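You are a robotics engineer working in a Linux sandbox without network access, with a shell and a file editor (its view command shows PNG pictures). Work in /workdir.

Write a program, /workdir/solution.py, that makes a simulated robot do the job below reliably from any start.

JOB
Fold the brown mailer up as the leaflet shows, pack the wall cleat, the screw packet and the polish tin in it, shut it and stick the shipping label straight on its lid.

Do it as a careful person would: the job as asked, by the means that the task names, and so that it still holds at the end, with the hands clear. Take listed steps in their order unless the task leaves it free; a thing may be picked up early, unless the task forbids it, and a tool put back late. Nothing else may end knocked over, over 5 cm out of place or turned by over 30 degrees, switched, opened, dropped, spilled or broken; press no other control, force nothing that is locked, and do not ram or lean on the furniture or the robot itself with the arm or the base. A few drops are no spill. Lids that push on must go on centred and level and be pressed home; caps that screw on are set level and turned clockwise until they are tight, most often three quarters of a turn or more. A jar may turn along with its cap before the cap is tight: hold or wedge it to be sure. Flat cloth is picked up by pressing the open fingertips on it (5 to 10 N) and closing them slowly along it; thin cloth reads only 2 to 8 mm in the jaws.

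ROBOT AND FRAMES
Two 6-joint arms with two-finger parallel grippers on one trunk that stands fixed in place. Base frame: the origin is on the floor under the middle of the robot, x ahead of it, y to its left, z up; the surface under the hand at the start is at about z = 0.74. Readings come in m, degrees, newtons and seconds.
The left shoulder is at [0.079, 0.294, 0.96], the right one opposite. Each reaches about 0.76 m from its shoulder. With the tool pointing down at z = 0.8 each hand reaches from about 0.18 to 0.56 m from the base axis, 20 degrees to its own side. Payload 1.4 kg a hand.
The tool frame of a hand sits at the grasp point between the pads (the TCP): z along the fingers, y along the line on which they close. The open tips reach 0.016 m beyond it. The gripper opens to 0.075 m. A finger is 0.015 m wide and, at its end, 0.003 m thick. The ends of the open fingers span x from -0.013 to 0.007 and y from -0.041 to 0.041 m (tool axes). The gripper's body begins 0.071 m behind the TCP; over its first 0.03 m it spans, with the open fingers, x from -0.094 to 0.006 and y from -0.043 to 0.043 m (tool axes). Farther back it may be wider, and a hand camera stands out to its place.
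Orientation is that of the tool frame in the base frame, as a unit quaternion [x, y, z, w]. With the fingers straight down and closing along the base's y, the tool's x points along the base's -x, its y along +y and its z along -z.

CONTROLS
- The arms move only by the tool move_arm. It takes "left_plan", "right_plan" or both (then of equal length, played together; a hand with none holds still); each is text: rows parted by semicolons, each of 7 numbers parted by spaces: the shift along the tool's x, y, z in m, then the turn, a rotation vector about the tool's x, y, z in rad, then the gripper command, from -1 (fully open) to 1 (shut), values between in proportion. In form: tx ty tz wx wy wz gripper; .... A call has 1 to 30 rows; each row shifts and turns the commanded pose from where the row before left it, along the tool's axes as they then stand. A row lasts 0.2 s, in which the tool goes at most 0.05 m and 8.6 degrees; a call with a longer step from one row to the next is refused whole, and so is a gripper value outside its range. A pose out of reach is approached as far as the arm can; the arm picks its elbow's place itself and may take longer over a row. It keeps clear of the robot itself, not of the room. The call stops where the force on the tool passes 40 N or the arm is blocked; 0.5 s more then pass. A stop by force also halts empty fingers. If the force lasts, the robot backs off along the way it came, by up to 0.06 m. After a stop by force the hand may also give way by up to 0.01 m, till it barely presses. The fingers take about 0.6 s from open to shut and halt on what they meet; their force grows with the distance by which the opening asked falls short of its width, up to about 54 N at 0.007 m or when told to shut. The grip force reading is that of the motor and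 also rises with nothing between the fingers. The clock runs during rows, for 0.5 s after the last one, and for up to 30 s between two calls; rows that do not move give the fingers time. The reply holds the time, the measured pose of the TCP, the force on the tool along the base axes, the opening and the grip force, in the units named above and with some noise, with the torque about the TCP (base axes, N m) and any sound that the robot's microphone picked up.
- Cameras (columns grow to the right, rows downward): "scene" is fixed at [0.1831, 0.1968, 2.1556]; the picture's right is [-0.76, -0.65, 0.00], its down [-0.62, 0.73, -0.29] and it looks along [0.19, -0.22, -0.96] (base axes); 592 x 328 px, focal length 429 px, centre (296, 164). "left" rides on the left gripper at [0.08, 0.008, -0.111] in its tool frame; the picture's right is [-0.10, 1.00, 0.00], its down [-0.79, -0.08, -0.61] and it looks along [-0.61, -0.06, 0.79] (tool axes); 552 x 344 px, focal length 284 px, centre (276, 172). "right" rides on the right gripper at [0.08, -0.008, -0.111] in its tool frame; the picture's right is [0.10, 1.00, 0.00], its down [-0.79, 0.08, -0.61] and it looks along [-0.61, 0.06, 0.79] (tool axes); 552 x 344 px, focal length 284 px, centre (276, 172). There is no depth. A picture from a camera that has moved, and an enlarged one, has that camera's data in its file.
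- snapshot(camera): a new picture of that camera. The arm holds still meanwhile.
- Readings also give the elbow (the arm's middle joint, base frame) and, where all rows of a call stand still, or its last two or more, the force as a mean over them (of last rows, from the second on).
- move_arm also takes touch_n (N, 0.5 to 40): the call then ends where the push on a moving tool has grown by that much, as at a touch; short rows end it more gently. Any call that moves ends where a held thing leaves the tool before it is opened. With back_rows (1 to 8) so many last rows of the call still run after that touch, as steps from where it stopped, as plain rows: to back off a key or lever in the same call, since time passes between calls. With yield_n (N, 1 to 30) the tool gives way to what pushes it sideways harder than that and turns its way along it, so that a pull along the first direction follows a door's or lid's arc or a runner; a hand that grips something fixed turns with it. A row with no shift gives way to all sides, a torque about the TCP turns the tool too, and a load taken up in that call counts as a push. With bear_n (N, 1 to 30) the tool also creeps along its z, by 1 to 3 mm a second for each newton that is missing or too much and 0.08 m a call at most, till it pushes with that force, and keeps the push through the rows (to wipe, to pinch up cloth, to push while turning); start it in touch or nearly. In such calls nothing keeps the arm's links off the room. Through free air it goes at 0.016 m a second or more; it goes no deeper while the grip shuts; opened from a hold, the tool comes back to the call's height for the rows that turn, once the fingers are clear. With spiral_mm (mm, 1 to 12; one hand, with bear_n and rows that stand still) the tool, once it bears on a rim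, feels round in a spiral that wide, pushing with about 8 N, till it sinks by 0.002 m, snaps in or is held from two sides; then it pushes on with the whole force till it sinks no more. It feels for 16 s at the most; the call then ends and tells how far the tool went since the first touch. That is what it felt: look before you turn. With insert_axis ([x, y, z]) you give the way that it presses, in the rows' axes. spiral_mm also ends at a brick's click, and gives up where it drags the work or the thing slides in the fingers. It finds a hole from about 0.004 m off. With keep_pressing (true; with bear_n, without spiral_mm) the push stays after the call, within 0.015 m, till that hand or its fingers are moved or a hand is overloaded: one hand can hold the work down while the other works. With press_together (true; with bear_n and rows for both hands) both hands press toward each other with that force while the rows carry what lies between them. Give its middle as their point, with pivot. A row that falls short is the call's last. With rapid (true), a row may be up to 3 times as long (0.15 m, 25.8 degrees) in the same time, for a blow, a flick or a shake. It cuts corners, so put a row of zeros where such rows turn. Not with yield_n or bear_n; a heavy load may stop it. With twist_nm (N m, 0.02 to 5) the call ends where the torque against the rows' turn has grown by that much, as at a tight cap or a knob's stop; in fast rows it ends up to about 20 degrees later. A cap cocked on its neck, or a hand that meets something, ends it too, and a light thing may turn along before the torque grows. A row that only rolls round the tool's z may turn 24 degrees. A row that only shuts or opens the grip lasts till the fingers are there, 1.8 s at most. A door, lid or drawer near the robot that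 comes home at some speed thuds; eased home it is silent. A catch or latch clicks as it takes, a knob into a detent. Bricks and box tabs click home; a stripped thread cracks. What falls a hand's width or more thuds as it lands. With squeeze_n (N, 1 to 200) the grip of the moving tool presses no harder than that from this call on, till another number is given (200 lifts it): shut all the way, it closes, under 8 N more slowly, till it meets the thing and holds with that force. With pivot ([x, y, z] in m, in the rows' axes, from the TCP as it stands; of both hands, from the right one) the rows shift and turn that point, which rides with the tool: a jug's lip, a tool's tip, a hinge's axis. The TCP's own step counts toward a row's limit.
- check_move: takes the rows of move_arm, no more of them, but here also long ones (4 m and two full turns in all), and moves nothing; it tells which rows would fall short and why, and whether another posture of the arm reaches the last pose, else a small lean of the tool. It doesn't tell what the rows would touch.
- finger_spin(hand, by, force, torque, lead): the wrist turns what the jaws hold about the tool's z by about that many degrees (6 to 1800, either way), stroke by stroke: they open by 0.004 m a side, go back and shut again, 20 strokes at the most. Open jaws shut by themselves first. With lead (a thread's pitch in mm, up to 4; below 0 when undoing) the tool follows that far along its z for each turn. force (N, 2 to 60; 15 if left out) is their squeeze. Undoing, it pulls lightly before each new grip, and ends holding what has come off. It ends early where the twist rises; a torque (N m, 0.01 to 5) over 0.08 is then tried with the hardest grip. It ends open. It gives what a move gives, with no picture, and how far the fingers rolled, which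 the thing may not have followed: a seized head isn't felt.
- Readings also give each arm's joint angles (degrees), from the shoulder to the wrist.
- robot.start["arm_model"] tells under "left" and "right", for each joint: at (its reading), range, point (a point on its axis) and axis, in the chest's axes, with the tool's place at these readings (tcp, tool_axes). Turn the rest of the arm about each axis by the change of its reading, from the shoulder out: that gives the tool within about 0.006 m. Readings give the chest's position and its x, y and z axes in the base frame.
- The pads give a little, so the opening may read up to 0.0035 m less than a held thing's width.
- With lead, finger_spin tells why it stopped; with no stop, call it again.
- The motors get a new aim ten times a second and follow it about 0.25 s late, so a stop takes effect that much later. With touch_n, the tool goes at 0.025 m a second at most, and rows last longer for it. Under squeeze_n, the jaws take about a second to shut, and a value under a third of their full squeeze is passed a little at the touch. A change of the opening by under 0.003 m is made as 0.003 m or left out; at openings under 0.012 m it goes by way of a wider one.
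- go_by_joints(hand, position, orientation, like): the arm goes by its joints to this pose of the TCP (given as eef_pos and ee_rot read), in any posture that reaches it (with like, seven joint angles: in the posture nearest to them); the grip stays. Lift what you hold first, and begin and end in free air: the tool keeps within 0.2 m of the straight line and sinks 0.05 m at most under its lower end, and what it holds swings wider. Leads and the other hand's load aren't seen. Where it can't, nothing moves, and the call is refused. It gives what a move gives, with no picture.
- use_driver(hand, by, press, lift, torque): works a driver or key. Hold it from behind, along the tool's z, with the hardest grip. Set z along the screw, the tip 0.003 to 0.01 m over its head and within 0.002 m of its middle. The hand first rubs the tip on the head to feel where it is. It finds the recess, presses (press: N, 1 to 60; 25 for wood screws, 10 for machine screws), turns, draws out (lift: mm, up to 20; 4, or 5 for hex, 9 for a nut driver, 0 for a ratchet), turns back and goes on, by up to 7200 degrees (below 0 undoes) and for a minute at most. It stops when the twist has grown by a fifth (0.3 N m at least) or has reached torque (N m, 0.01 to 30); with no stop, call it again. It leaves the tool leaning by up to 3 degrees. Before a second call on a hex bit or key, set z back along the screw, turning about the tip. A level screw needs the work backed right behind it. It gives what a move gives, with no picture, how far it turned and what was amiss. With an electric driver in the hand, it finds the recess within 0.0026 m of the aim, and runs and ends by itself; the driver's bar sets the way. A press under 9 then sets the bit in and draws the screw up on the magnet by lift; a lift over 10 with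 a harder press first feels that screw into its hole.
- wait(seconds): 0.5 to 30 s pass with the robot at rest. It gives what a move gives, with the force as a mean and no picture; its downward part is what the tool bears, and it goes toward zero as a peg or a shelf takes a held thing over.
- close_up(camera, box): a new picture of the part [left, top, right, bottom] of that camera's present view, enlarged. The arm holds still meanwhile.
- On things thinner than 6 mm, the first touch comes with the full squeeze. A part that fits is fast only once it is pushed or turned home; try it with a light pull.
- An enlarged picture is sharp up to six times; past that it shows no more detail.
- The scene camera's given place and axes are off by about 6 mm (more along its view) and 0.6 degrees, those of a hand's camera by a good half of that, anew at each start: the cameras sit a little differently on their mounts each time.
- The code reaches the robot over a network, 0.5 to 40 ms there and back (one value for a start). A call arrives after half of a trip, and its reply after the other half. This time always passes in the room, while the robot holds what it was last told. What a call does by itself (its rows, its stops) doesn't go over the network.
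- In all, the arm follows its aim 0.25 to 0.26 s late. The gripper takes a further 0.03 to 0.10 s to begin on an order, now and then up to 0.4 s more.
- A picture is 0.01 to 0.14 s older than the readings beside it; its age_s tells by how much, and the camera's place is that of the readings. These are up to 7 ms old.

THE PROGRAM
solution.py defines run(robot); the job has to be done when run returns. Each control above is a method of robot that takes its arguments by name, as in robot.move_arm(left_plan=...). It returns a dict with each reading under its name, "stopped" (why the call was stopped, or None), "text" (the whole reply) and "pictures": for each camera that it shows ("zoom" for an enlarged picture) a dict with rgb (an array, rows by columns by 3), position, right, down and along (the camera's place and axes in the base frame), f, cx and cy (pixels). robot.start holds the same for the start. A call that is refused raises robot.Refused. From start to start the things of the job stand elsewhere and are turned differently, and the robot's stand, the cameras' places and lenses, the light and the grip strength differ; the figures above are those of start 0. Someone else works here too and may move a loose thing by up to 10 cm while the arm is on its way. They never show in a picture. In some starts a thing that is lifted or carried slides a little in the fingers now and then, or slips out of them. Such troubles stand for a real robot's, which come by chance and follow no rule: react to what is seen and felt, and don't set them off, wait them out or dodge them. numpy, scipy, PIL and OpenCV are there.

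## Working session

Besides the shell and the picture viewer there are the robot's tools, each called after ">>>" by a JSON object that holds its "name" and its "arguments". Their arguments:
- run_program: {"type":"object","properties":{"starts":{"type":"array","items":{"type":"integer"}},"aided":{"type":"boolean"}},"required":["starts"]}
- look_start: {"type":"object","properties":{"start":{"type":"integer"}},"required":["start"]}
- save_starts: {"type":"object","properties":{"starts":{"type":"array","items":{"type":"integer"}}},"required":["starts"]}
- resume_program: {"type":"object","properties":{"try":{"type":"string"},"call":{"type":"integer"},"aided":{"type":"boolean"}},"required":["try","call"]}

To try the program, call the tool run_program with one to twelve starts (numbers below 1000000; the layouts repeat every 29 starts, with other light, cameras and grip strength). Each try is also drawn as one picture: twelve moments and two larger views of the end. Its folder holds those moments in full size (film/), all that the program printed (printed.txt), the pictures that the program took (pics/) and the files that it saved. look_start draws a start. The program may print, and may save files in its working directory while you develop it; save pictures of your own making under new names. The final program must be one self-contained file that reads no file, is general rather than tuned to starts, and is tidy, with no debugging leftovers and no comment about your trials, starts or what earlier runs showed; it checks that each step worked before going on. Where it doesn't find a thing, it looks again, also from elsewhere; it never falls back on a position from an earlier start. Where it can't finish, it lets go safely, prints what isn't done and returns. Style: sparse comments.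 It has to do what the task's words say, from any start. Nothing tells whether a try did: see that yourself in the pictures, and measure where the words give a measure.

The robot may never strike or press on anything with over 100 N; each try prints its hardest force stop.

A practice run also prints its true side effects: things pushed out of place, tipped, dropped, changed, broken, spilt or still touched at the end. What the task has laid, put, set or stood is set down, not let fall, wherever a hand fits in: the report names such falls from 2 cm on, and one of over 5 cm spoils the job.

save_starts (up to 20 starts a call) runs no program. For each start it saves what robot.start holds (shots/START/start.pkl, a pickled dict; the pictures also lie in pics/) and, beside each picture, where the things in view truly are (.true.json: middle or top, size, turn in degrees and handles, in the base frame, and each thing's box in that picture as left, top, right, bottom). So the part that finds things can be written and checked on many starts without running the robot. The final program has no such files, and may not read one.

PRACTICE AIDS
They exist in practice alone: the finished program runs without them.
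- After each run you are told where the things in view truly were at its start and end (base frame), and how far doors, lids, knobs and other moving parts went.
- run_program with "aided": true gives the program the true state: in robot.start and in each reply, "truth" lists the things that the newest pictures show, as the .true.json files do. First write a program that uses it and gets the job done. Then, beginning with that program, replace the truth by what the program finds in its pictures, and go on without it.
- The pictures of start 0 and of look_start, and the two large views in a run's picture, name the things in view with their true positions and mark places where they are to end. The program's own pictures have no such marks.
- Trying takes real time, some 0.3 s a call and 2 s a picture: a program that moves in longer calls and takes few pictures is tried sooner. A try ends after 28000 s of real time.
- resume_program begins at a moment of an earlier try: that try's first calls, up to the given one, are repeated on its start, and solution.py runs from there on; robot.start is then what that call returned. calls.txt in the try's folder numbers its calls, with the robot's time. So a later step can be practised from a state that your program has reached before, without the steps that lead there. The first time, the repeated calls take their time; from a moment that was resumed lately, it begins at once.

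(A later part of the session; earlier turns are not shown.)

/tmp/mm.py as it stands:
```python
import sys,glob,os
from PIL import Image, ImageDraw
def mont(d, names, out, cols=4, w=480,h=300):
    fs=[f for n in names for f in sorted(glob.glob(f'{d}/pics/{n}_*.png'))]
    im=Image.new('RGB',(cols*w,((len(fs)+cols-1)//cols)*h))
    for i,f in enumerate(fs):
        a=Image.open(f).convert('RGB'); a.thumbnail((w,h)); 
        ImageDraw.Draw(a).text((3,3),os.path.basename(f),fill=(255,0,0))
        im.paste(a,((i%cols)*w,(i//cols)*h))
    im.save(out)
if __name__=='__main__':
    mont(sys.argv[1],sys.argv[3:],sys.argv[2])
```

```bash
cd /workdir && python3 /tmp/mm.py runs/101_start2018 /tmp/a.png 544 549 553 561 566 567 570 574 577 582 599 610; python3 /tmp/mm.py runs/101_start2015 /tmp/b.png 613 617 624 629 634 638 643 660 664 668 686 690 694 711 715 726 729 739 743 744; sed -n 1,20p src/f_calib.py; ls runs/101_start2015/ runs/101_start2018; cat tools/lib.py
```

```text
# ---------------------------------------------------------------- getting one's bearings

def on_feeder(rig, spot, mailer):
    """Fits the label to the right hand's view of a spot; also the share of its edges that fit."""
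    arm = rig.arm['right']
    yaw = np.degrees(np.arctan2(*(spot - arm.base)[1::-1]))
    poses = [tool(leaning(yaw + more, lean), spot, apply(arm.camera, (0, -0.07, 0.27)))
             for lean in (0, 10, -10, 20, 30) for more in (0, 30)]
    travel(rig, 'right', max(poses, key=lambda T: min(rig.ease('right', T, mailer), 40)), mailer)
    rig.pause(0.5)
    view, sd = rig.look('right'), vec(0.015, 0.015, 0.002, 0.008, 0.008, 0.15)
    label, share = max((fit_label([view], pose(turn(EZ, yaw), spot), sd, (20, 12, 6, 3, 2)) for yaw in range(-130, -49, 16)),
                       key=lambda fit: fit[1])
    dbg_note('label', share, spot * 1000, label[:3, 3] * 1000, heading(label), label[:2, 2] * 1000, fresh().get('shipping label', {}).get('centre'))
    return pose(turn(EZ, heading(label)), view.on_level(view.project(label[:3, 3]), FEEDER_TOP)), share


def locate_label(rig, mailer):
runs/101_start2015/:
calls.txt
film
film.png
pics
printed.txt
solution.py

runs/101_start2018:
calls.txt
film
film.png
pics
printed.txt
solution.py
import glob,pickle,json,sys,os
sys.path.insert(0,'/workdir/tools')
for _f in sorted(glob.glob('/workdir/src/[a-w]_*.py'))+['/workdir/src/x_dev.py']:
    exec(compile(open(_f).read(),_f,'exec'))
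from mont import mont
def shot(n): return pickle.load(open('/workdir/shots/%d/start.pkl'%n,'rb'))
def truth(n): return {t['name']:t for t in json.load(open(sorted(glob.glob('/workdir/shots/%d/pics/*scene*.true.json'%n))[0]))['things']}
def loadck(f):
    global STATE
    STATE=base64.b64encode(open(f,'rb').read()); return restore(None)
def loadpic(f):
    j=json.load(open(f.replace('.png','.json'))); j['rgb']=cv2.imread(f)[...,::-1].copy(); return j

# ---- offline collision model
def _seg(a,b,n): return np.linspace(np.array(a,float),np.array(b,float),n)
def _finger():
    P=[]
    for z in list(np.arange(16,-20,-4.0))+list(np.arange(-20,-65,-7.0)):
        xm=np.interp(-z,[-16,-8,0,12,24,35,42,49,54,64],[-6,-12,-22,-34,-46,-58,-68,-82,-94,-94]); t=np.interp(-z,[-16,55],[2.5,20])
        for x in np.linspace(xm,6,max(2,int((6-xm)/10)+1)):
            P+= [(x,0,z),(x,t,z)]
    return np.array(P)
FING=_finger()
BODY=np.array([(x,y,z) for x in np.linspace(-94,6,8) for y in np.linspace(-45,45,7) for z in (-64,-80,-95)]
  +[(-44+30*cosd(a),30*sind(a),z) for a in range(0,360,30) for z in (-105,-125,-145)]
  +[(80+a,b,-111+c) for a in (-15,15) for b in (-21,0,21) for c in (-15,15)]+[(x,y,-111) for x in range(-10,80,12) for y in (-6,6)],float)
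def hand_pts(T,w,fingers=True):
    F=[FING*(1,s,1)+(0,s*w*500,0) for s in (-1,1)]
    if fingers=='only': return apply(T,np.vstack(F)*MM)
    if not fingers: F=[f[f[:,2]<-20] for f in F]
    return apply(T,np.vstack(F+[BODY])*MM)
def arm_balls(arm,T):
    q,_=arm.inverse(arm.to_read(T)); _,(s,e,p,w),R4=arm.chain(q)
    C=np.vstack([_seg(e,p,7),_seg(p,w,3),w+R4[:,2]*0.04,w+R4[:,2]*0.075,w-R4[:,2]*0.02]); return C,np.r_[[0.035]*7,[0.038]*3,0.033,0.033,0.03]
def poly_dist(o,p):
    a,b=o,np.roll(o,-1,0); d=b-a
    t=np.clip(((p[:,None]-a)*d).sum(-1)/(d*d).sum(-1),0,1)
    return np.linalg.norm(p[:,None]-a-t[...,None]*d,axis=-1).min(1)*~inside(o,p)
def panel_gaps(m,P,r=0,names=None):
    fr=m.frames(); out={}
    for n in names or NAMES:
        q=apply(inv(fr[n]),P); out[n]=float((np.hypot(poly_dist(PANELS[n][3],q[:,:2]),q[:,2]-CARD/2)-CARD/2-r).min())*1000
    return out
def body_gap(P,r=0): return float((np.maximum(P[:,0]-0.162,P[:,2]-0.862)-r).min())*1000
def report(arm,T,w,m=None,skip=(),fingers=True):
    H=hand_pts(T,w,fingers); C,r=arm_balls(arm,T)
    o=dict(room=arm.room(arm.to_read(T)),table=min((hand_pts(T,w,False)[:,2]-TABLE).min(),(C[:,2]-r-TABLE).min())*1000,body=min(body_gap(H),body_gap(C[5:],r[5:])))
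    if m is not None:
        names=[n for n in NAMES if n not in skip]
        g=panel_gaps(m,H,names=names or ["floor"]); g2=panel_gaps(m,C,r,names=names or ["floor"]); g={k:min(g[k],g2[k]) for k in g}
        k=min(g,key=g.get); o[k]=g[k]
    return o
def fmt(o): return ' '.join('%s=%.0f'%kv for kv in o.items())
def arms_gap(arms,Ts,ws):
    S=[]
    for h in HANDS:
        H=hand_pts(Ts[h],ws[h]); C,r=arm_balls(arms[h],Ts[h]); S.append((np.vstack([H,C]),np.r_[np.zeros(len(H)),r]))
    from scipy.spatial.distance import cdist
    return float((cdist(S[0][0],S[1][0])-S[0][1][:,None]-S[1][1]).min())*1000
def draw(m,hands,eye,at,arms=None,f=700,size=(460,360),label=''):
    """hands: list of (hand,T,w); eye, at in mailer mm"""
    eye,at=m.at(*eye),m.at(*at); z=unit(at-eye); x=unit(np.cross(z,EZ if abs(z[2])<0.99 else m.way(0,1))); C=inv(pose(np.c_[x,np.cross(z,x),z],eye))
    im=np.full((size[1],size[0],3),(90,120,80),np.uint8); zb=np.full(im.shape[:2],0.0)
    U,V=np.meshgrid((np.arange(size[0])-size[0]/2)/f,(np.arange(size[1])-size[1]/2)/f)
    def face(P,col):
        q=apply(C,P); n=np.cross(q[1]-q[0],q[2]-q[0])
        for k in range(3,len(q)):
            if norm(n)<1e-9: n=np.cross(q[1]-q[0],q[k]-q[0])
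        if norm(n)<1e-12 or q[:,2].min()<0.02: return
        n=unit(n); px=np.round((q[:,:2]/q[:,2:]*f+np.array(size)/2)*16).astype(np.int32)
        mk=np.zeros(im.shape[:2],np.uint8); cv2.fillPoly(mk,[px],1,shift=4); cv2.polylines(mk,[px],True,2,shift=4)
        iz=(n[0]*U+n[1]*V+n[2])/(n@q[0]+1e-12); iz=np.clip(iz,1/q[:,2].max(),1/q[:,2].min()); ok=(mk>0)&(iz>zb-1e-4); zb[ok]=iz[ok]
        im[ok]=np.array(col)*(0.6+0.4*abs(n@unit((0.3,-0.5,-0.8)))); im[ok&(mk==2)]=np.array(col)*0.45
    def prism(T,A,B,col):
        A,B=apply(T,np.array(A,float)),apply(T,np.array(B,float)); face(A,col); face(B,col)
        for i in range(len(A)): face(np.array([A[i-1],A[i],B[i]]),col); face(np.array([A[i-1],B[i],B[i-1]]),col)
    def box(T,lo,hi,col): prism(T,*[[vec(x,y,z)*MM for x,y in ((lo[0],lo[1]),(hi[0],lo[1]),(hi[0],hi[1]),(lo[0],hi[1]))] for z in (lo[2],hi[2])],col)
    for n,T in m.frames().items():
        o=PANELS[n][3]
        for zz,col in ((0,(110,150,200)),(CARD,(130,190,235))): face(apply(T,np.c_[o,np.full(len(o),zz)]),col)
    for h,T,w in hands:
        col=(200,120,120) if h=='left' else (120,120,210)
        ol=[(6,16),(-6,16),(-22,0),(-58,-35),(-94,-54),(-94,-64),(6,-64)]
        for s in (-1,1): prism(T,[vec(x,s*w*500,z)*MM for x,z in ol],[vec(x,s*(w*500+2.5+(16-z)*17.5/71),z)*MM for x,z in ol],col)
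        box(T,(-94,-45,-95),(6,45,-64),col); box(T,(-70,-26,-190),(-18,26,-95),col); box(T,(66,-14,-125),(94,14,-97),(60,60,60)); box(T,(-18,-4,-115),(66,4,-107),(60,60,60))
    cv2.putText(im,label,(3,size[1]-5),cv2.FONT_HERSHEY_SIMPLEX,0.4,(255,255,255),1)
    return im
ARMS={h:Arm(h,shot(16)) for h in HANDS}

class Dry(Rig):
    """offline rig: prints least room and gaps per call"""
    def __init__(s,m=None,skip=(),quiet=False):
        s.arm={h:Arm(h,shot(16)) for h in HANDS}; s.aim={h:parked(h) for h in HANDS}; s.grip=dict.fromkeys(HANDS,-1.0); s.m=m; s.skip=skip; s.n=0; s.worst={}; s.quiet=quiet; s.shots=[]; s.bench=None
    def read(s,h): return s.aim[h]
    def force(s,h): return vec(0,0,getattr(s,"fz",18))
    def width(s,h): return (1-s.grip[h])/2*JAW
    def play(s,tracks,**o):
        W={}
        for k in range(max(map(len,tracks.values()))):
            ws={h:s.width(h) for h in HANDS}
            for h,t in tracks.items():
                s.aim[h]=t[k][0]; ws[h]=(1-t[k][1])/2*JAW
            r={}
            for h in tracks:
                r.update({h[0]+':'+a:b for a,b in report(s.arm[h],s.aim[h],ws[h],s.m,s.skip,fingers=False).items()})
            r['arms']=arms_gap(s.arm,s.aim,ws)
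            for a,b in r.items(): W[a]=min(W.get(a,1e9),b); s.worst[a]=min(s.worst.get(a,1e9),b)
        s.n+=1; s.shots.append([(h,s.aim[h].copy(),s.width(h)) for h in HANDS])
        bad={a:b for a,b in W.items() if b<(8 if 'room' in a else 20)}
        if bad and not s.quiet: print(' ',s.n,fmt(bad))
def dbg(*a,**k): pass
def dbl(*a,**k): pass
Dry.pause=lambda s,t:None
Dry.where=lambda s,h:s.goal(h)
def layout(n):
    s=shot(n); t=truth(n); p=s['pictures']['scene']; b=Bench([View(p,balance(p['rgb']))])
    for k in [n]+[k for k in map(int,os.listdir('/workdir/shots')) if k%29==n%29]:
        l=truth(k).get('shipping label')
        if l: break
    b.label=pose(turn(EZ,l['yaw']),l['centre']); m=t['brown mailer']
    b.items={k:on_table(*t[k]['centre'][:2],t[k]['yaw']+90*(t[k]['size'][0]>t[k]['size'][1])) for k in ITEMS if k in t}
    return b,Mailer(on_table(*m['centre'][:2],m['yaw'])),b.items
def dbg_note(*a,**k): pass
dbg_travel=dbg_seen=dbg_item=dbg_label=dbg_note
def overlay(v,m,col=(0,255,255)):
    im=np.ascontiguousarray(v.rgb.clip(0,255).astype(np.uint8)[...,::-1])
    for c in m.corners().values(): cv2.polylines(im,[np.round(v.project(c)*16).astype(np.int32)],True,col,1,cv2.LINE_AA,4)
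    return im
def pics(run,kind='zoom'): return sorted(glob.glob(f'/workdir/runs/{run}/pics/*_{kind}.png'))
def sview(rig,f):
    v=View(loadpic(f),rig.gain['scene']); v.T=rig.scene.T; return v
```

View /tmp/a.png

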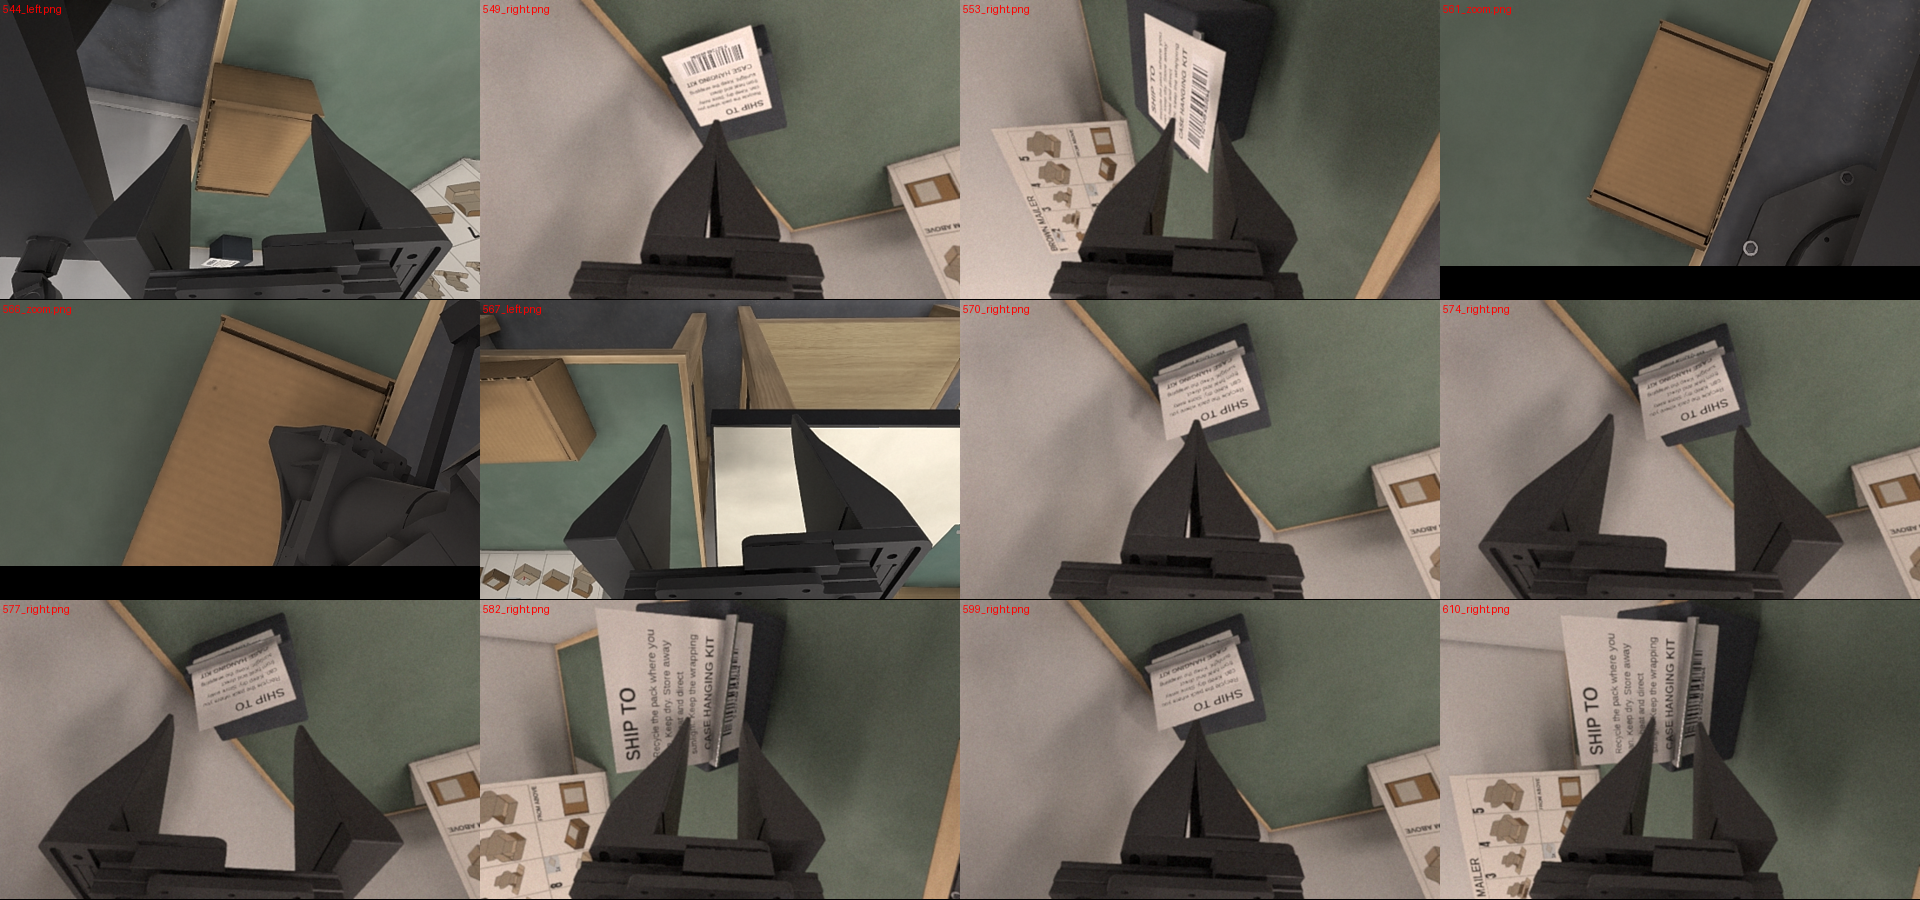

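View /tmp/b.png

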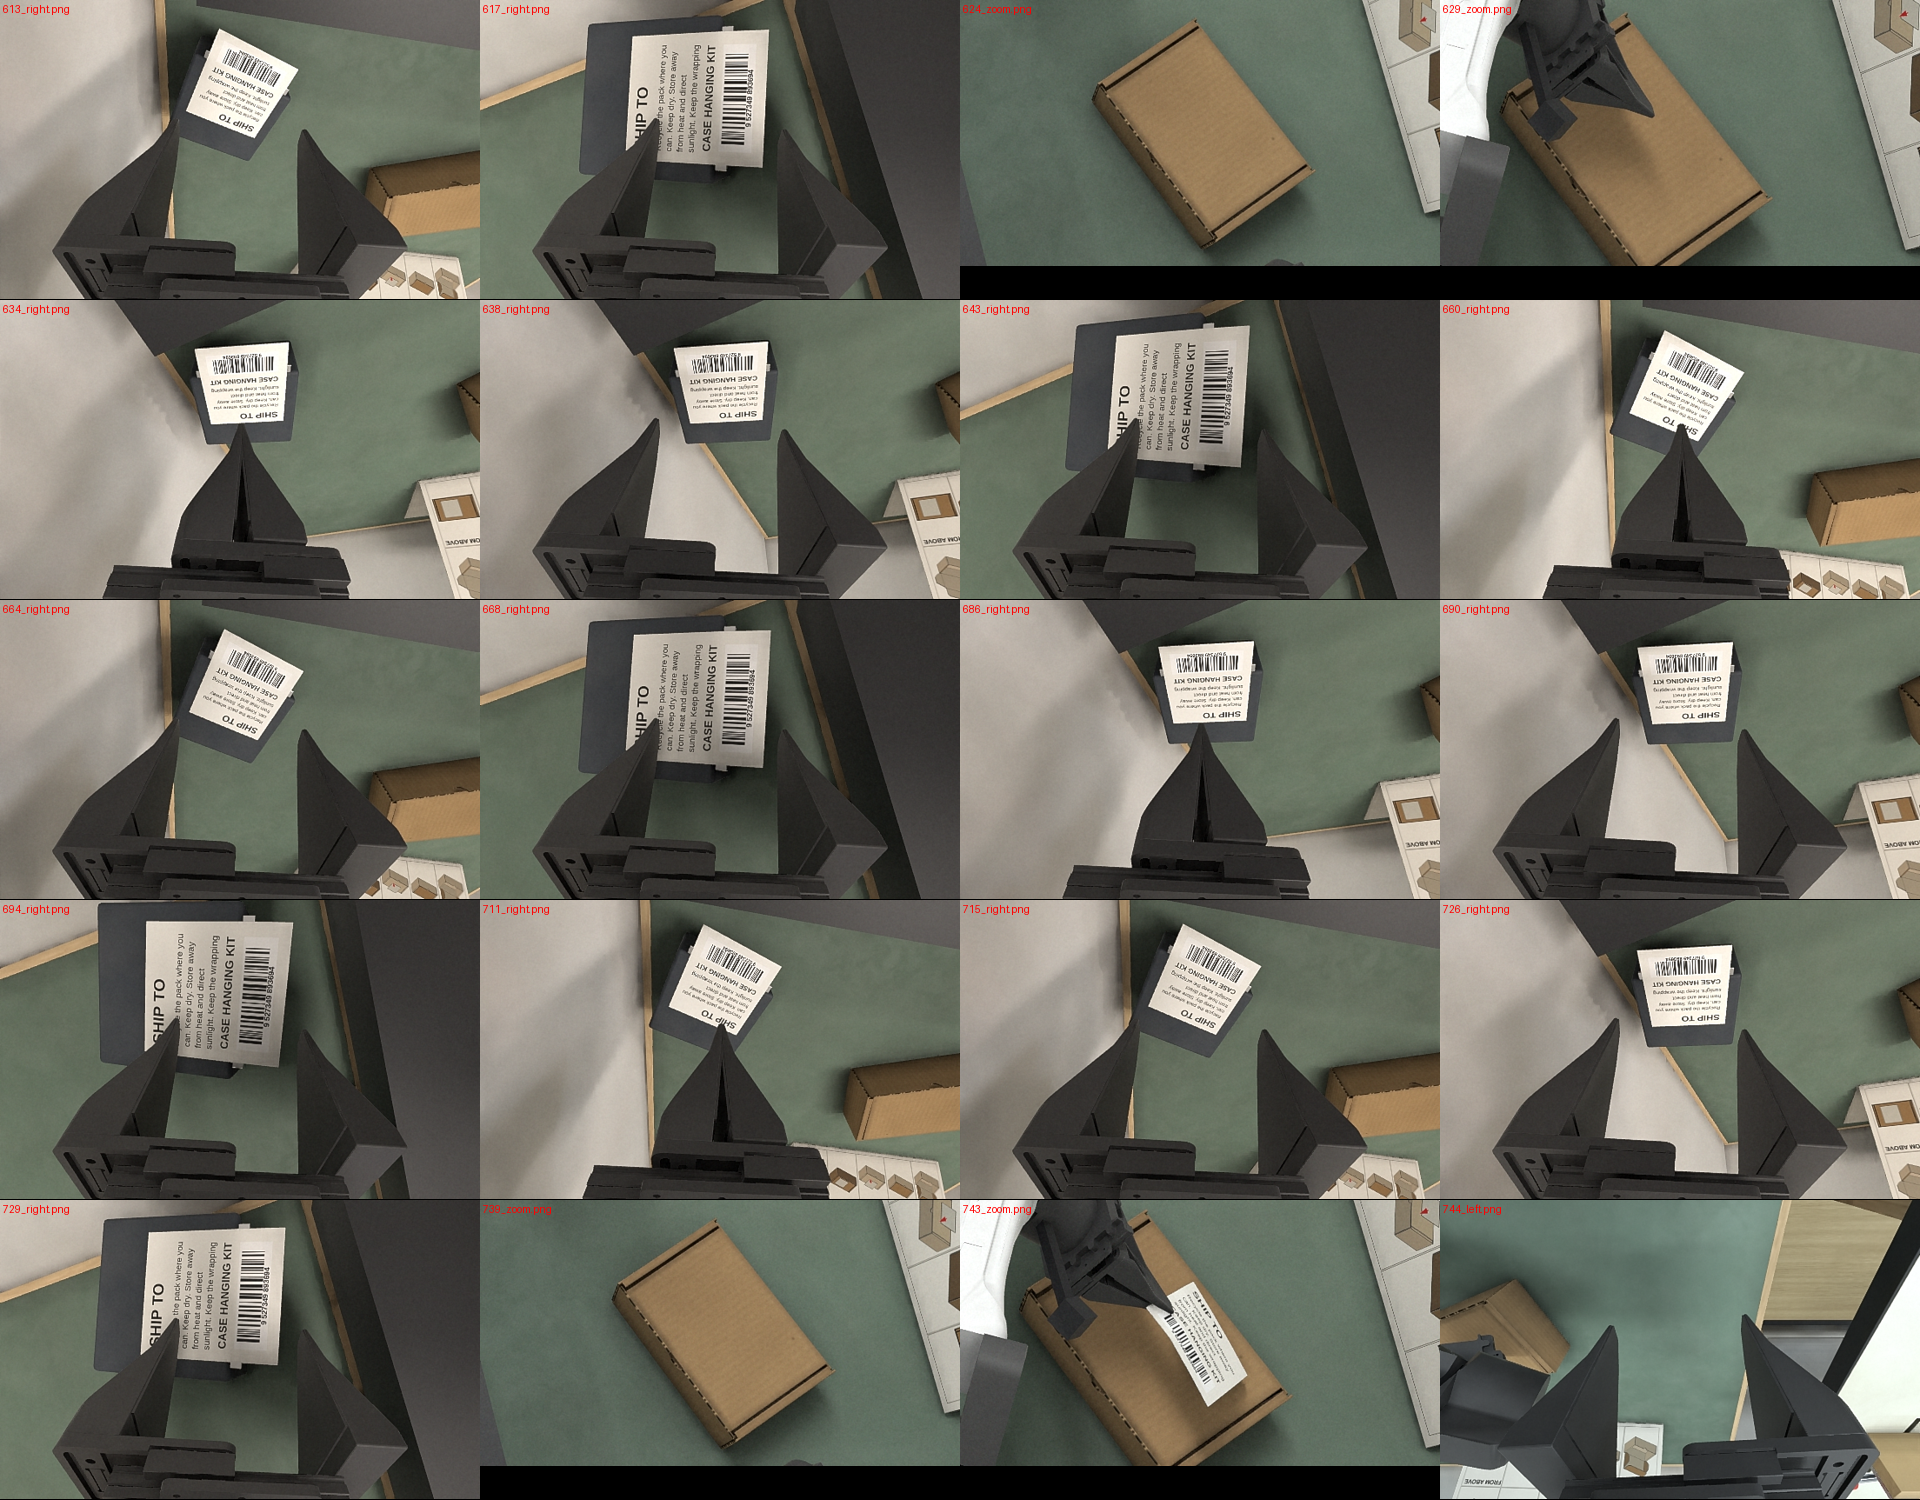

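```bash
cd /workdir && cat src/x1.py src/x_dev.py tools/build.py; cat src/e_rig.py
```

```text
def run(robot):
    dev_run(robot)

# ---- dev harness
import pickle, base64, traceback, builtins
np.set_printoptions(precision=1, suppress=True, linewidth=200)
LOGF = None; ROBOT = None
def print(*a, **k):
    builtins.print(*a, **k, **({'file': LOGF, 'flush': True} if LOGF else {}))
class Counter:
    def __init__(s, robot, n=0):
        global ROBOT, LOGF
        s._r = robot; s.n = n; s.start = robot.start; s.Refused = robot.Refused; s.truth = {}; s.views = []; ROBOT = s; LOGF = open('log.txt', 'w')
    def __getattr__(s, name):
        f = getattr(s._r, name)
        def g(**kw):
            s.n += 1
            r = f(**kw)
            for t in r.get('truth', []) or []:
                s.truth[t['name']] = t; t['call'] = s.n
            for l in r.get('text', '').split('\n'):
                if any(w in l for w in ('click', 'thud', 'heard', 'crack')): print('  [%d] HEARD %s' % (s.n, l))
            if r.get('stopped'): print('  [%d] STOPPED %s' % (s.n, r['stopped']))
            return r
        return g
def plain(v):
    if isinstance(v, (Mailer, Stations, Bench)): return ('OBJ', type(v).__name__, vars(v))
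    return v
def unplain(v):
    return mk(globals()[v[1]], v[2]) if isinstance(v, tuple) and len(v) == 3 and isinstance(v[0], str) and v[0] == 'OBJ' else v
def save(name, rig, **more):
    r = rig.robot
    st = dict(aim=rig.aim, grip=rig.grip, reply={k: v for k, v in rig.reply.items() if k not in ('pictures', 'arm_model')}, arm={h: vars(a) for h, a in rig.arm.items()},
              scene={k: v for k, v in vars(rig.scene).items() if k in ('camera', 'f', 'centre', 'given', 'T', 'size')})
    st['extra'] = {k: plain(v) for k, v in vars(rig).items() if k not in ('robot', 'aim', 'grip', 'reply', 'arm', 'scene')}
    pickle.dump((r.n, st, {k: plain(v) for k, v in more.items()}), open('ck_%s.pkl' % name, 'wb'))
    print('CK', name, r.n, 't', rig.reply['time_s'])
def restore(robot):
    n, st, more = pickle.loads(base64.b64decode(STATE))
    rig = mk(Rig, dict(aim=st['aim'], grip=st['grip'], reply=st['reply'], arm={h: mk(Arm, a) for h, a in st['arm'].items()}, scene=mk(View, st['scene']), **{k: unplain(v) for k, v in st['extra'].items()}))
    rig.robot = Counter(robot, n) if robot else None
    for a in rig.arm.values(): vars(a).setdefault('shift', EZ * vars(a).get('lift', 0))
    for k, v in dict(laden=False, clicks=0, halted=set()).items(): vars(rig).setdefault(k, v)
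    if rig.bench: vars(rig.bench).setdefault('sightings', {})
    return rig, {k: unplain(v) for k, v in more.items()}
def mk(c, d):
    o = c.__new__(c); vars(o).update(d); return o
SHORT = lambda n: n.replace('brown mailer ', '').replace('left ', 'L').replace('right ', 'R').replace(' wall', '').replace('wall ', '').replace('lid wing', 'wing').replace(' flap', '').replace('back ear', 'be').replace('front ear', 'fe')
def fresh(k=1): return {n: t for n, t in ROBOT.truth.items() if t['call'] > ROBOT.n - k}
def truth_line(T):
    m = T.get('brown mailer')
    return '%s %s' % (m and '(%.0f %.0f %.0f %s)' % (m['centre'][0] * 1000, m['centre'][1] * 1000, m['yaw'], m['tilt']), ' '.join('%s=%.0f' % (SHORT(k), t['now']) for k, t in sorted(T.items()) if 'now' in t and abs(t['now']) > 2))
def tipat(rig, m, h, point=TIP):
    return apply(inv(m.place), apply(rig.where(h), point)) * 1000
def short(v):
    if isinstance(v, (float, np.floating)): return '%.2f' % v if abs(v) < 2 else '%.1f' % v
    if isinstance(v, tuple): return ' '.join(map(short, v))
    return str(v)
def dbg_note(*a): print('[%d]' % ROBOT.n, *map(short, a))
def dbg_travel(hand, room):
    if room < 20: dbg_note('tight travel', hand, room)
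def dbg_seen(rig, m, share, free):
    dbg_note('seen', m.place[:2, 3] * 1000, heading(m.place), share, *['%s=%.0f' % (SHORT(k), m.angles[k]) for k in free], '|', truth_line(fresh()))
def dbg_item(rig, name, place, fit):
    t = fresh(2).get(name)
    dbg_note(' ', name[-6:], fit, place is not None and (place[:2, 3] * 1000, round(heading(place))), '|', t and (vec(*t['centre']) * 1000, t['yaw']))
CAMS = ()
def dbg_label(rig, tag, frame):
    for c in CAMS: rig.look(c)
    t = fresh(len(CAMS)).get('shipping label')
    dbg_note(tag, apply(inv(frame), apply(rig.where('right'), TIP)) * 1000, rig.force('right'), rig.width('right') * 1000, t and (vec(*t['centre']) * 1000, t['yaw'], t['tilt']))
SHOW = None
def dbg(tag, side, cam=None):
    rig, h = side.rig, side.hand
    look = CAMS and (SHOW is None or tag.split()[0] in SHOW)
    if look:
        for c in CAMS: rig.look(h if c == 'hand' else c)
    dbg_note(' ', tag, h[0], tipat(rig, side.mailer, h) * (side.s, 1, 1), rig.force(h), 'w%.1f' % (rig.width(h) * 1000), truth_line(fresh(len(CAMS))) if look else '')
def dbl(tag, side, other, extra=None):
    rig = side.rig
    for c in CAMS: rig.look('right' if c == 'hand' else c)
    dbg_note(' ', tag, tipat(rig, side.mailer, 'right'), tipat(rig, side.mailer, 'left'), *[side.mailer.place[:3, :3].T @ extra[h] * 1000 for h in HANDS[::-1] if extra], truth_line(fresh(len(CAMS))) if CAMS else '')
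def dev_run(robot, last=99):
    if 'STATE' in globals():
        rig, st = restore(robot); first = st.pop('k'); job = mk(Job, dict(dict(clicks=0, raised=set()), **st, rig=rig))
    else:
        job, first = Job(Counter(robot)), 0
    for k, (step, _, _) in list(enumerate(STEPS))[first:last]:
        try: step(job)
        except Exception as e:
            print(traceback.format_exc()[-900:])
            builtins.print('FAILED', step.__name__, ROBOT.n, repr(e)[:200])
            for c in ('scene', 'left', 'right'): job.rig.look(c)
            print(truth_line(fresh(3)))
            return
        save(str(k + 1), job.rig, k=k + 1, **{n: v for n, v in vars(job).items() if n != 'rig'})
    builtins.print('DONE', ROBOT.n)
LOG=[]
_play=Rig.play
def _logged(self,tracks,**o):
    try: _play(self,tracks,**o)
    finally:
        LOG.append((self.robot.n,{h:self.aim[h].copy() for h in HANDS},{k:v for k,v in self.reply.items() if k not in('pictures','arm_model','truth')},o))
        pickle.dump(LOG,open('log.pkl','wb'))
Rig.play=_logged
def dbg_also(name): return name == 'polish tin'
import sys,glob,base64,os
os.chdir('/workdir')
src=''.join(open(f).read() for f in sorted(glob.glob('src/[a-w]_*.py')))+open('src/x_dev.py').read()
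if len(sys.argv)>2:
    b=open(sys.argv[2],'rb').read(); src+='STATE=%r\n'%base64.b64encode(b).decode()
    import pickletools
    for op,arg,_ in pickletools.genops(b):
        if op.name.startswith('BININT'): print('resume call',arg); break
src+=open(sys.argv[1]).read()
compile(src,'solution.py','exec'); open('solution.py','w').write(src)

# ---------------------------------------------------------------- moving

DOWN = axes(-EZ, -EX)


def leaning(yaw, lean):
    """Hand axes with the fingers leaning toward a heading, closing level and across it."""
    return turn(EZ, yaw) @ turn(EY, -lean) @ DOWN


def grip_for(width):
    return float(np.clip(1 - 2 * width / JAW, -1, 1))


class Rig:
    """The robot in calibrated coordinates."""

    def __init__(self, robot):
        self.robot, self.reply = robot, robot.start
        self.arm = {hand: Arm(hand, robot.start) for hand in HANDS}
        self.aim = {hand: self.read(hand) for hand in HANDS}
        self.grip = dict.fromkeys(HANDS, -1.0)
        self.bench, self.laden, self.clicks, self.halted = None, False, 0, set()
        pictures = robot.start['pictures']
        self.gain = {camera: balance(picture['rgb']) for camera, picture in pictures.items()}
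        self.scene = View(pictures['scene'])
        for hand in HANDS:
            self.arm[hand].camera = inv(self.read(hand)) @ View(pictures[hand]).given

    def call(self, control, **arguments):
        reply = getattr(self.robot, control)(**arguments)
        self.clicks += reply['text'].count('click')
        return reply

    def read(self, hand):
        return pose(Rotation.from_quat(self.reply[hand + '_ee_rot']).as_matrix(), self.reply[hand + '_eef_pos'])

    def where(self, hand):
        return self.arm[hand].to_true(self.read(hand))

    def goal(self, hand):
        return self.arm[hand].to_true(self.aim[hand])

    def force(self, hand):
        return np.array(self.reply.get(hand + '_mean force', self.reply[hand + '_contact_force']))

    def width(self, hand):
        return self.reply[hand + '_grip_width']

    def ease(self, hand, T, mailer=None, jaw=JAW, spare=0):
        """The least of a hand's room to the things about it (mm; they may come nearer by spare) and to its joints' ends."""
        arm = self.arm[hand]
        centres, radii = arm.spheres(T, jaw)
        radii = radii - (np.linalg.norm(centres - T[:3, 3], axis=1) < 0.025 + jaw / 2) * 8 * MM
        trunk = np.maximum(centres[:, 0] - 0.162, centres[:, 2] - 0.862)
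        rooms = [(trunk - radii).min(), (centres[:, 2] - radii - TABLE)[2 * len(FINGER):].min()]
        rooms += [thing.clearance(centres, radii) + spare * MM for thing in (mailer, self.bench) if thing]
        return min(min(rooms) / MM, 3 * arm.room(T))

    def move(self, paths, step=0.04, swing=7.5, rest=0, **options):
        """Plays lists of poses, or of (pose, jaw width), one list for each hand."""
        tracks = {hand: [] for hand in paths}
        last = {hand: self.goal(hand) for hand in paths}
        for k in range(max(map(len, paths.values()))):
            legs, count = {}, 1
            for hand, path in paths.items():
                target = path[min(k, len(path) - 1)]
                if isinstance(target, tuple):
                    target, self.grip[hand] = target[0], grip_for(target[1])
                d = gap(last[hand], target)
                count = max(count, int(np.ceil(max(norm(d[:3]) / step, np.degrees(norm(d[3:])) / swing) - 1e-3)))
                legs[hand] = target
            for hand, target in legs.items():
                arm = self.arm[hand]
                tracks[hand] += [(arm.to_read(arm.eased(blend(last[hand], target, (i + 1) / count))), self.grip[hand])
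                                 for i in range(count)]
                last[hand] = target
        for track in tracks.values():
            track += track[-1:] * rest
        self.play(tracks, **options)

    def play(self, tracks, **options):
        jolts = 0
        while any(tracks.values()):
            plans, aim = {}, dict(self.aim)
            for hand, track in tracks.items():
                rows = []
                for target, grip in track[:30]:
                    d = gap(aim[hand], target)
                    d *= min(1, 0.0495 / (norm(d[:3]) + 1e-9), 0.149 / (norm(d[3:]) + 1e-9))
                    rows.append(' '.join(f'{v:.6f}' for v in (*d, grip)))
                    aim[hand] = aim[hand] @ nudge(d)
                plans[hand + '_plan'] = ';'.join(rows)
            try:
                self.reply = self.call('move_arm', **plans, **options)
            except self.robot.Refused as refusal:
                raise Trouble(f'a move was refused: {refusal}') from None
            self.aim, done, stopped, text = dict(aim), 30, self.reply['stopped'], self.reply['text']
            if stopped or 'out of reach' in text:
                forced = re.search(r'row (\d+) \((\w+) hand\): the force', stopped or '')
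                slipped = re.search(r'row (\d+).*left the tool', stopped or '')
                short = re.search(r'out of reach.*?row (\d+).*short by ([\d.]+) m and ([\d.]+)', text)
                for hand in HANDS if forced else tracks:
                    self.aim[hand] = self.read(hand)
                    self.halted.add(hand)
                if forced and forced[2] not in tracks and not jolts and norm(self.force(forced[2])) < 25:
                    self.play({forced[2]: [(aim[forced[2]], self.grip[forced[2]])] * 3})  # the resting hand takes its hold again
                    jolts, done = 1, int(forced[1]) - 1
                elif slipped and not self.laden:
                    done = int(slipped[1])
                elif short and not stopped and float(short[2]) < 0.013 and float(short[3]) < 8:
                    done = int(short[1])
                else:
                    raise Trouble(stopped or 'a pose was out of reach')
            for track in tracks.values():
                del track[:done]

    def anchor(self):
        """After a stop the commanded pose is known only roughly; a move by the joints sets it anew."""
        for hand in sorted(self.halted):
            T = self.aim[hand]
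            try:
                self.reply = self.call('go_by_joints', hand=hand, like=list(self.reply[hand + '_joint angles']),
                                       position=T[:3, 3].tolist(), orientation=Rotation.from_matrix(T[:3, :3]).as_quat().tolist())
            except self.robot.Refused:
                continue
            self.halted.remove(hand)

    def go(self, hand, *path, **options):
        self.move({hand: list(path)}, **options)

    def pause(self, seconds):
        self.reply = self.call('wait', seconds=seconds)

    def in_the_way(self):
        """Whether the left arm is parked between the scene camera and the work."""
        T, eye = self.goal('left'), self.scene.T[:3, 3]
        centres, radii = self.arm['left'].spheres(T, JAW)
        off = np.linalg.norm(np.cross(centres - eye, unit(vec(0.38, 0.06, TABLE + 0.03) - eye)), axis=1)
        return norm((T - parked('left'))[:3, 3]) < 0.02 and (off < radii + 0.03).any()

    def look(self, camera, box=None):
        swing = []
        if camera == 'scene' and self.in_the_way():
            swing = [about(self.arm['left'].base, EZ, angle) @ self.goal('left') for angle in (0, 24, 48, 72, 96)]
            self.go('left', *swing[1:], swing=8, rest=1)
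        if box is None:
            picture = self.call('snapshot', camera=camera)['pictures'][camera]
        else:
            picture = self.call('close_up', camera=camera, box=[int(v) for v in box])['pictures']['zoom']
        if swing:
            self.go('left', *swing[-2::-1], swing=8, rest=1)
        if self.gain[camera] is None:
            self.gain[camera] = balance(picture['rgb'])
        view = View(picture, self.gain[camera])
        if camera == 'scene':
            view.T = self.scene.T
        else:
            arm = self.arm[camera]
            view.read = view.given @ inv(arm.camera)
            view.hand = arm.to_true(view.read)
            view.T = view.hand @ arm.camera @ arm.mount
        return view

    def zoom(self, points, margin=0.02):
        """An enlarged picture of the scene camera that holds these points."""
        pixels = self.scene.project(points)
        pad = margin * self.scene.f / norm(np.mean(points, 0) - self.scene.T[:3, 3])
        size = self.scene.size
        half = size / 2 * np.clip(((np.ptp(pixels, axis=0) + 2 * pad) / size).max(), 1 / 6, 1)
        middle = np.clip((pixels.min(0) + pixels.max(0)) / 2, half, size - half)
        return self.look('scene', np.r_[middle - half, middle + half])


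def parked(hand):
    return tool(turn(EZ, SIDE[hand] * 5) @ DOWN, (0.27, SIDE[hand] * 0.32, 0.96))


def apart(rig, left, right):
    """The room between the two arms at these poses (mm)."""
    (a, r), (b, s) = rig.arm['left'].spheres(left, 0), rig.arm['right'].spheres(right, 0.01)
    return (np.linalg.norm(a[:, None] - b, axis=2) - r[:, None] - s).min() / MM


def settle(rig, hand, T, jaw, tolerance=2 * MM, extra=(0, 0, 0)):
    """Brings the fingertips to T; returns the shift that makes up for the joints' sag."""
    extra = vec(*extra)
    for _ in range(3):
        rig.go(hand, (shifted(T, extra), jaw), step=0.015, rest=1)
        short = apply(T, TIP) - apply(rig.where(hand), TIP)
        if norm(short) < tolerance:
            break
        extra += 0.8 * short
    return extra


def bear_down(rig, poses, extra, force):
    """Sets hands down at poses on a surface and lowers their shifts until each one bears on it."""
    rig.move({hand: [shifted(T, extra[hand])] for hand, T in poses.items()}, step=0.006)
    for _ in range(5):
        rig.move({hand: [shifted(rig.arm[hand].pushing(T, -EZ * force, CORNER), extra[hand])] for hand, T in poses.items()},
                 step=0.005, rest=2)
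        light = [hand for hand in poses if rig.force(hand)[2] < force + 1.5]
        if not light:
            break
        for hand in light:
            extra[hand] = extra[hand] - EZ * 1.5 * MM


def travel(rig, hand, target, mailer=None, jaw=None):
    """Goes to a pose by the roomiest of a few ways, turning as the joints would."""
    arm, start = rig.arm[hand], rig.goal(hand)
    a, b, shift = arm.inverse(start)[0], arm.inverse(target)[0], target[:3, 3] - start[:3, 3]
    shares = np.linspace(0, 1, 3 + int(max(norm(shift) / 0.03, np.degrees(np.abs(b - a)).max() / 6.5)))[1:]
    line = [pose(arm.forward(a + t * (b - a))[:3, :3], start[:3, 3] + t * shift) for t in shares[:-1]]
    other, best = {OTHER[hand]: rig.goal(OTHER[hand])}, (-np.inf, None)
    for z, (x, y) in itertools.product((0, 0.05), ((0, 0), (0, 0.05), (-0.05, 0.1), (-0.08, 0), (0.05, 0))):
        way = [shifted(T, np.sin(np.pi * t) * vec(x, arm.side * y, z)) for T, t in zip(line, shares)]
        least = min(min(rig.ease(hand, T, mailer), apart(rig, **other, **{hand: T})) for T in way)
        if least > best[0] + 3:
            best = (least, way)
        if least > 30:
            break
    dbg_travel(hand, best[0])
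    rig.go(hand, *[T if jaw is None else (T, jaw) for T in best[1] + [target]], rest=1)


def free_hands(rig, mailer):
    """Opens the fingers a little, backs them out of whatever they were at and brings the hands home."""
    rig.laden = False
    for hand in HANDS:
        for way in (-rig.where(hand)[:3, 2] * 0.06, EZ * 0.06, EY * -SIDE[hand] * 0.06, EZ * 0.1):
            T = rig.where(hand)
            if norm(T[:3, 3] - parked(hand)[:3, 3]) < 0.02:
                break
            try:
                rig.go(hand, (T, min(rig.width(hand) + 0.014, JAW)), rest=2, squeeze_n=200)
                T = shifted(T, way)
                rig.go(hand, T, shifted(T, EZ * max(TABLE + 0.13 - T[2, 3], 0)), step=0.012)
                travel(rig, hand, parked(hand), mailer, JAW)
            except Trouble:
                continue


def observe(rig, mailer, *free, otherwise=None):
    """Looks where the mailer lies now and how the named panels stand; it may also be folded otherwise."""
    def fit(guess):
        view = rig.zoom(np.vstack([rim_points(guess), rim_points(guess.folded(dict.fromkeys(free[:1], 0)))]))
        seen, share = refit([view], guess, free)
        for name in free:
            angle = fold_angle(view, seen, name, range(-100, 51, 5) if name == 'lid' else range(-30, 131, 5))
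            if abs(angle - seen.angles[name]) > 20:
                other = refit([view], seen.folded({name: angle}), free)
                seen, share = other if other[1] > share - 0.04 else (seen, share)
        return seen, share

    seen, share = fit(mailer)
    if share < 0.45:
        view = rig.look('scene')
        for angles, margin in [({}, 0), (otherwise, 0.2)] if otherwise else [({}, 0)]:
            found = fit(find_mailer(view, mailer.folded(angles), range(-87, 88, 3))[0])
            if found[1] > share + margin:
                seen, share = found
    dbg_seen(rig, seen, share, free)
    if share < 0.17:
        raise Trouble('the mailer does not look as it should')
    return seen
```

```bash
cd /workdir && for d in runs/09[0-9]_start*; do if [ -f $d/log.txt ]; then n=${d##*start}; p=$(grep -E " plan " $d/log.txt | tail -n 5| cut -c1-90 | tr '\n' '|'); [ -n "$p" ] && echo "$d L$((n%29)) $p"; fi; done | cut -c1-220; grep -A40 " plan " runs/099_start420/log.txt | cut -c1-220 | head -60
```

```text
runs/090_start13 L13 [495] plan 90 -20 45 55 0.00 [367.6  -0.7] -85.9|
runs/090_start16 L16 [412] plan 90 0 45 45 0.00 [369.  26.] -86.9|
runs/092_start14 L14 [561] plan 90 -40 70 45 0.00 [431.1  -1.5] -69.6|[571] plan 90 -40 75 45 0.00 [431.1  -1.5] -69.6|[597] plan 90 -30 75 45 0.00 [431.   -1.5] -69.6|[612] plan 90 -40 70 45 0.00 [431.   -1.5] -69.6|[62
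runs/092_start15 L15 [553] plan 90 0 45 45 0.00 [371.6  -3.3] -85.6|
runs/092_start18 L18 [451] plan 90 -20 55 55 0.00 [367.6  -2.8] -84.4|
runs/092_start19 L19 [470] plan 90 0 70 45 0.00 [369.2  -0.6] -86.2|
runs/092_start21 L21 [546] plan 90 -20 55 45 0.00 [369.5  -4.1] -86.5|
runs/092_start22 L22 [613] plan -90 -20 65 45 0.00 [430.   -0.1] -50.0|[624] plan -90 -20 65 45 0.00 [431.7  -2.7] -51.3|
runs/092_start7 L7 [452] plan 90 0 45 45 0.00 [369.5   0.5] -85.4|
runs/093_start323 L4 [569] plan 90 0 45 45 0.00 [395.3  12.3] -88.8|
runs/093_start331 L12 [446] plan 90 0 70 45 0.00 [368.8  -1.2] -84.7|
runs/093_start333 L14 [672] plan 90 -40 75 45 0.00 [430.   -2.8] -70.0|[683] plan 90 -40 75 45 0.00 [431.  -1.] -69.8|[711] plan 90 -40 70 45 0.00 [430.9  -1. ] -69.8|[723] plan 90 -40 75 45 0.00 [430.9  -1. ] -69.8|
runs/093_start336 L17 [583] plan 90 0 35 45 0.00 [372.7 -21.6] -87.5|
runs/093_start341 L22 [629] plan -90 -20 65 45 0.00 [430.   -2.3] -50.0|[640] plan -90 -20 65 45 0.00 [432.3  -3. ] -50.4|
runs/093_start346 L27 [540] plan 90 -20 45 55 0.00 [367.1  13.4] -87.1|
runs/095_start348 L0 [467] plan 90 0 45 45 0.00 [386.1  -3.6] -86.6|
runs/095_start353 L5 [628] plan 90 0 45 45 0.00 [373.3  -3.2] -85.2|
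runs/095_start354 L6 [509] plan 90 0 45 45 0.00 [370.3  -5. ] -85.4|
runs/095_start357 L9 [430] plan 90 -20 70 45 0.00 [388.6   0.2] -86.1|
runs/095_start359 L11 [486] plan -90 -20 45 45 0.00 [430.   -0.1] -50.0|[497] plan -90 -20 45 45 0.00 [431.6  -3. ] -49.7|
runs/095_start368 L20 [589] plan -90 -20 75 45 0.00 [430.   -0.9] -50.0|[600] plan -90 -20 75 45 0.00 [431.4  -1.9] -50.2|
runs/095_start372 L24 [450] plan 90 0 45 45 0.00 [368.1  -3.2] -85.3|
runs/095_start373 L25 [472] plan 90 0 75 45 0.00 [370.4   2.4] -87.5|
runs/095_start374 L26 [484] plan 90 0 65 45 0.00 [372.7  -3.6] -85.0|
runs/095_start376 L28 [431] plan -90 -20 45 45 0.00 [430.   25.3] -50.0|[442] plan -90 -20 45 45 0.00 [430.9  25.1] -51.0|
runs/096_start378 L1 [413] plan -90 -40 55 45 0.00 [430.   -3.4] -50.0|[424] plan -90 -40 55 45 0.00 [430.2  -4.8] -50.1|
runs/096_start380 L3 [472] plan 90 0 45 45 0.00 [379.4  -1.9] -87.1|
runs/096_start381 L4 [475] plan 90 0 45 45 0.00 [369.1  15.4] -84.4|
runs/096_start385 L8 [542] plan 90 -20 45 55 0.00 [364.1  -1.7] -84.3|
runs/096_start387 L10 [529] plan 90 0 45 45 0.00 [380.   -3.2] -87.3|
runs/096_start390 L13 [593] plan 90 -20 45 45 0.00 [369.7  -3.8] -86.4|
runs/096_start392 L15 [526] plan 90 0 45 45 0.00 [380.    1.7] -90.0|[537] plan 90 0 45 45 0.00 [382.9   3. ] -90.4|
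runs/096_start394 L17 [511] plan 90 0 35 45 0.00 [373.3 -15.6] -87.4|
runs/096_start397 L20 [493] plan -90 -20 75 45 0.00 [430.   -3.2] -50.0|[504] plan -90 -20 75 45 0.00 [430.   -3.8] -51.6|
runs/096_start399 L22 [510] plan -90 -20 65 45 0.00 [430.   -0.4] -50.0|[521] plan -90 -20 65 45 0.00 [430.7  -1.2] -50.3|
runs/099_start384 L7 [407] plan 90 -20 45 55 0.00 [365.7  -0.3] -85.7|
runs/099_start406 L0 [502] plan 90 0 45 45 0.00 [372.3  -5. ] -85.1|
runs/099_start411 L5 [586] plan 90 -20 45 55 0.00 [365.8  -3. ] -84.5|
runs/099_start412 L6 [485] plan 90 0 45 45 0.00 [370.6   1.9] -86.6|
runs/099_start415 L9 [423] plan 90 -20 70 45 0.00 [369.9  -1.8] -86.5|
runs/099_start417 L11 [524] plan -90 -20 45 45 0.00 [430.   -5.9] -50.0|[535] plan -90 -20 45 45 0.00 [432.4  -4.2] -49.3|
runs/099_start418 L12 [456] plan 90 -20 65 45 0.00 [374.5  -2.7] -84.8|
runs/099_start420 L14 [532] plan 90 -40 75 45 0.00 [430.   -3.9] -70.0|[543] plan 90 -40 75 45 0.00 [430.   -2.1] -69.4|
runs/099_start422 L16 [439] plan 90 0 45 45 0.00 [369.5  21.4] -85.1|
runs/099_start424 L18 [461] plan 90 -20 55 55 0.00 [366.8  -1.9] -85.2|
runs/099_start425 L19 [446] plan 90 -20 55 45 0.00 [382.6  -0.6] -86.0|
[532] plan 90 -40 75 45 0.00 [430.   -3.9] -70.0
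[533] clamp [-125.4   -1.4   39.3] [-0.5  0.4  2.2] [124.9  -4.4  38.7] [ 0.8 -0.2  2.2]
[534] clamp [-104.     0.2   40.1] [0.3 4.7 0.4] [102.4  -0.3  40.8] [-0.6 -6.3  1.2]
[535] clamp [-103.1   -0.4   42.2] [-6.   6.3  0.2] [102.8   1.5  40.1] [-2.6 -5.   1.2]
[536] clamp [-148.2    1.9  108.8] [ 0.1 -1.5 -2.2] [151.3   2.3 106.4] [ 0.4  0.  -3. ]
[540] seen [430.   -2.1] -69.4 0.33 | (431 -3 -69 0) front=89 Lfe=90 Linner=99 Lwing=93 Louter=90 Ltop=81 lid=91 Rinner=98 Rwing=92 Router=90 Rtop=82 tuck=89
[543] label 1.00 [ 244.5 -392.2  815. ] [ 244.3 -392.9  815.1] -107.9 [ 8.6 18.3] [0.248, -0.387, 0.815]
[543] plan 90 -40 75 45 0.00 [430.   -2.1] -69.4
[546] close 0.91 [-2.7  2.4  3.4] [ 0.1 -0.9  0.3]
[549] ready [-28.1 -22.4   0.1] [-0.1  1.4  0.4] 74.7 None
[552] pinched [-28.1 -21.   18. ] [0.8 0.6 0.1] 0.00 None
[557] seen [430.   -2.1] -69.5 0.39 | (431 -3 -69 0) front=89 Lfe=90 Linner=99 Lwing=93 Louter=90 Ltop=81 lid=91 Rinner=98 Rwing=92 Router=90 Rtop=82 tuck=89
[561] in hand 0.26 [ 2.4 -1.3  0. ] [ 1.4  0.  -2.4]
[562] in hand 0.00 [0. 0. 0.] [0. 0. 0.]
[565] label 0.34 [ 244.4 -392.9  815. ] [ 263.  -412.   815.2] -107.1 [-0.1 -1.3] [0.214, -0.396, 0.9]
[570] laid [-26.4 -33.3  21.8] [-0.9 -0.8  6.2] 0.00 None
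[574] thumb [-2.4 23.3  6.1] [-2.1  4.5 12.3]
[576] left [-26.3 -82.4  46.3] [ 0.9  4.8 -1.9] 8.3 None
[580] press [-14.   29.1  70.4] [-2.   1.8 12.7]
[582] press [19.6 32.  72.1] [ 1.1 -0.2 14.7]
[584] press [50.7 31.7 72.4] [ 2.2 -1.  14.4]
[586] press [46.4 -2.4 71. ] [ 0.8 -0.7 14.5]
[588] press [14.5 -3.3 70.6] [-1.9  0.9 12.5]
[590] press [-14.7  -3.2  70.6] [-1.2  0.7 12.1]
[592] press [-15.4 -39.6  69.9] [-2.1  2.4  9.9]
[594] press [ 18.2 -36.9  70.4] [ 0.3 -0.2 12.5]
[596] press [ 48.6 -37.8  70.9] [-1.7  2.6 10.2]
[602] seen [429.7  -2.3] -69.6 0.36 | (430 -3 -70 0) front=89 Lfe=90 Linner=98 Lwing=93 Louter=90 Ltop=81 Rfe=90 Rinner=98 Rwing=92 Router=90 Rtop=82 tuck=89
[603] stuck 1.00 [ 5.5 -3.2 -0.1] [ 1.7  0.  -4. ]
CK 9 603 t 1072.7
```

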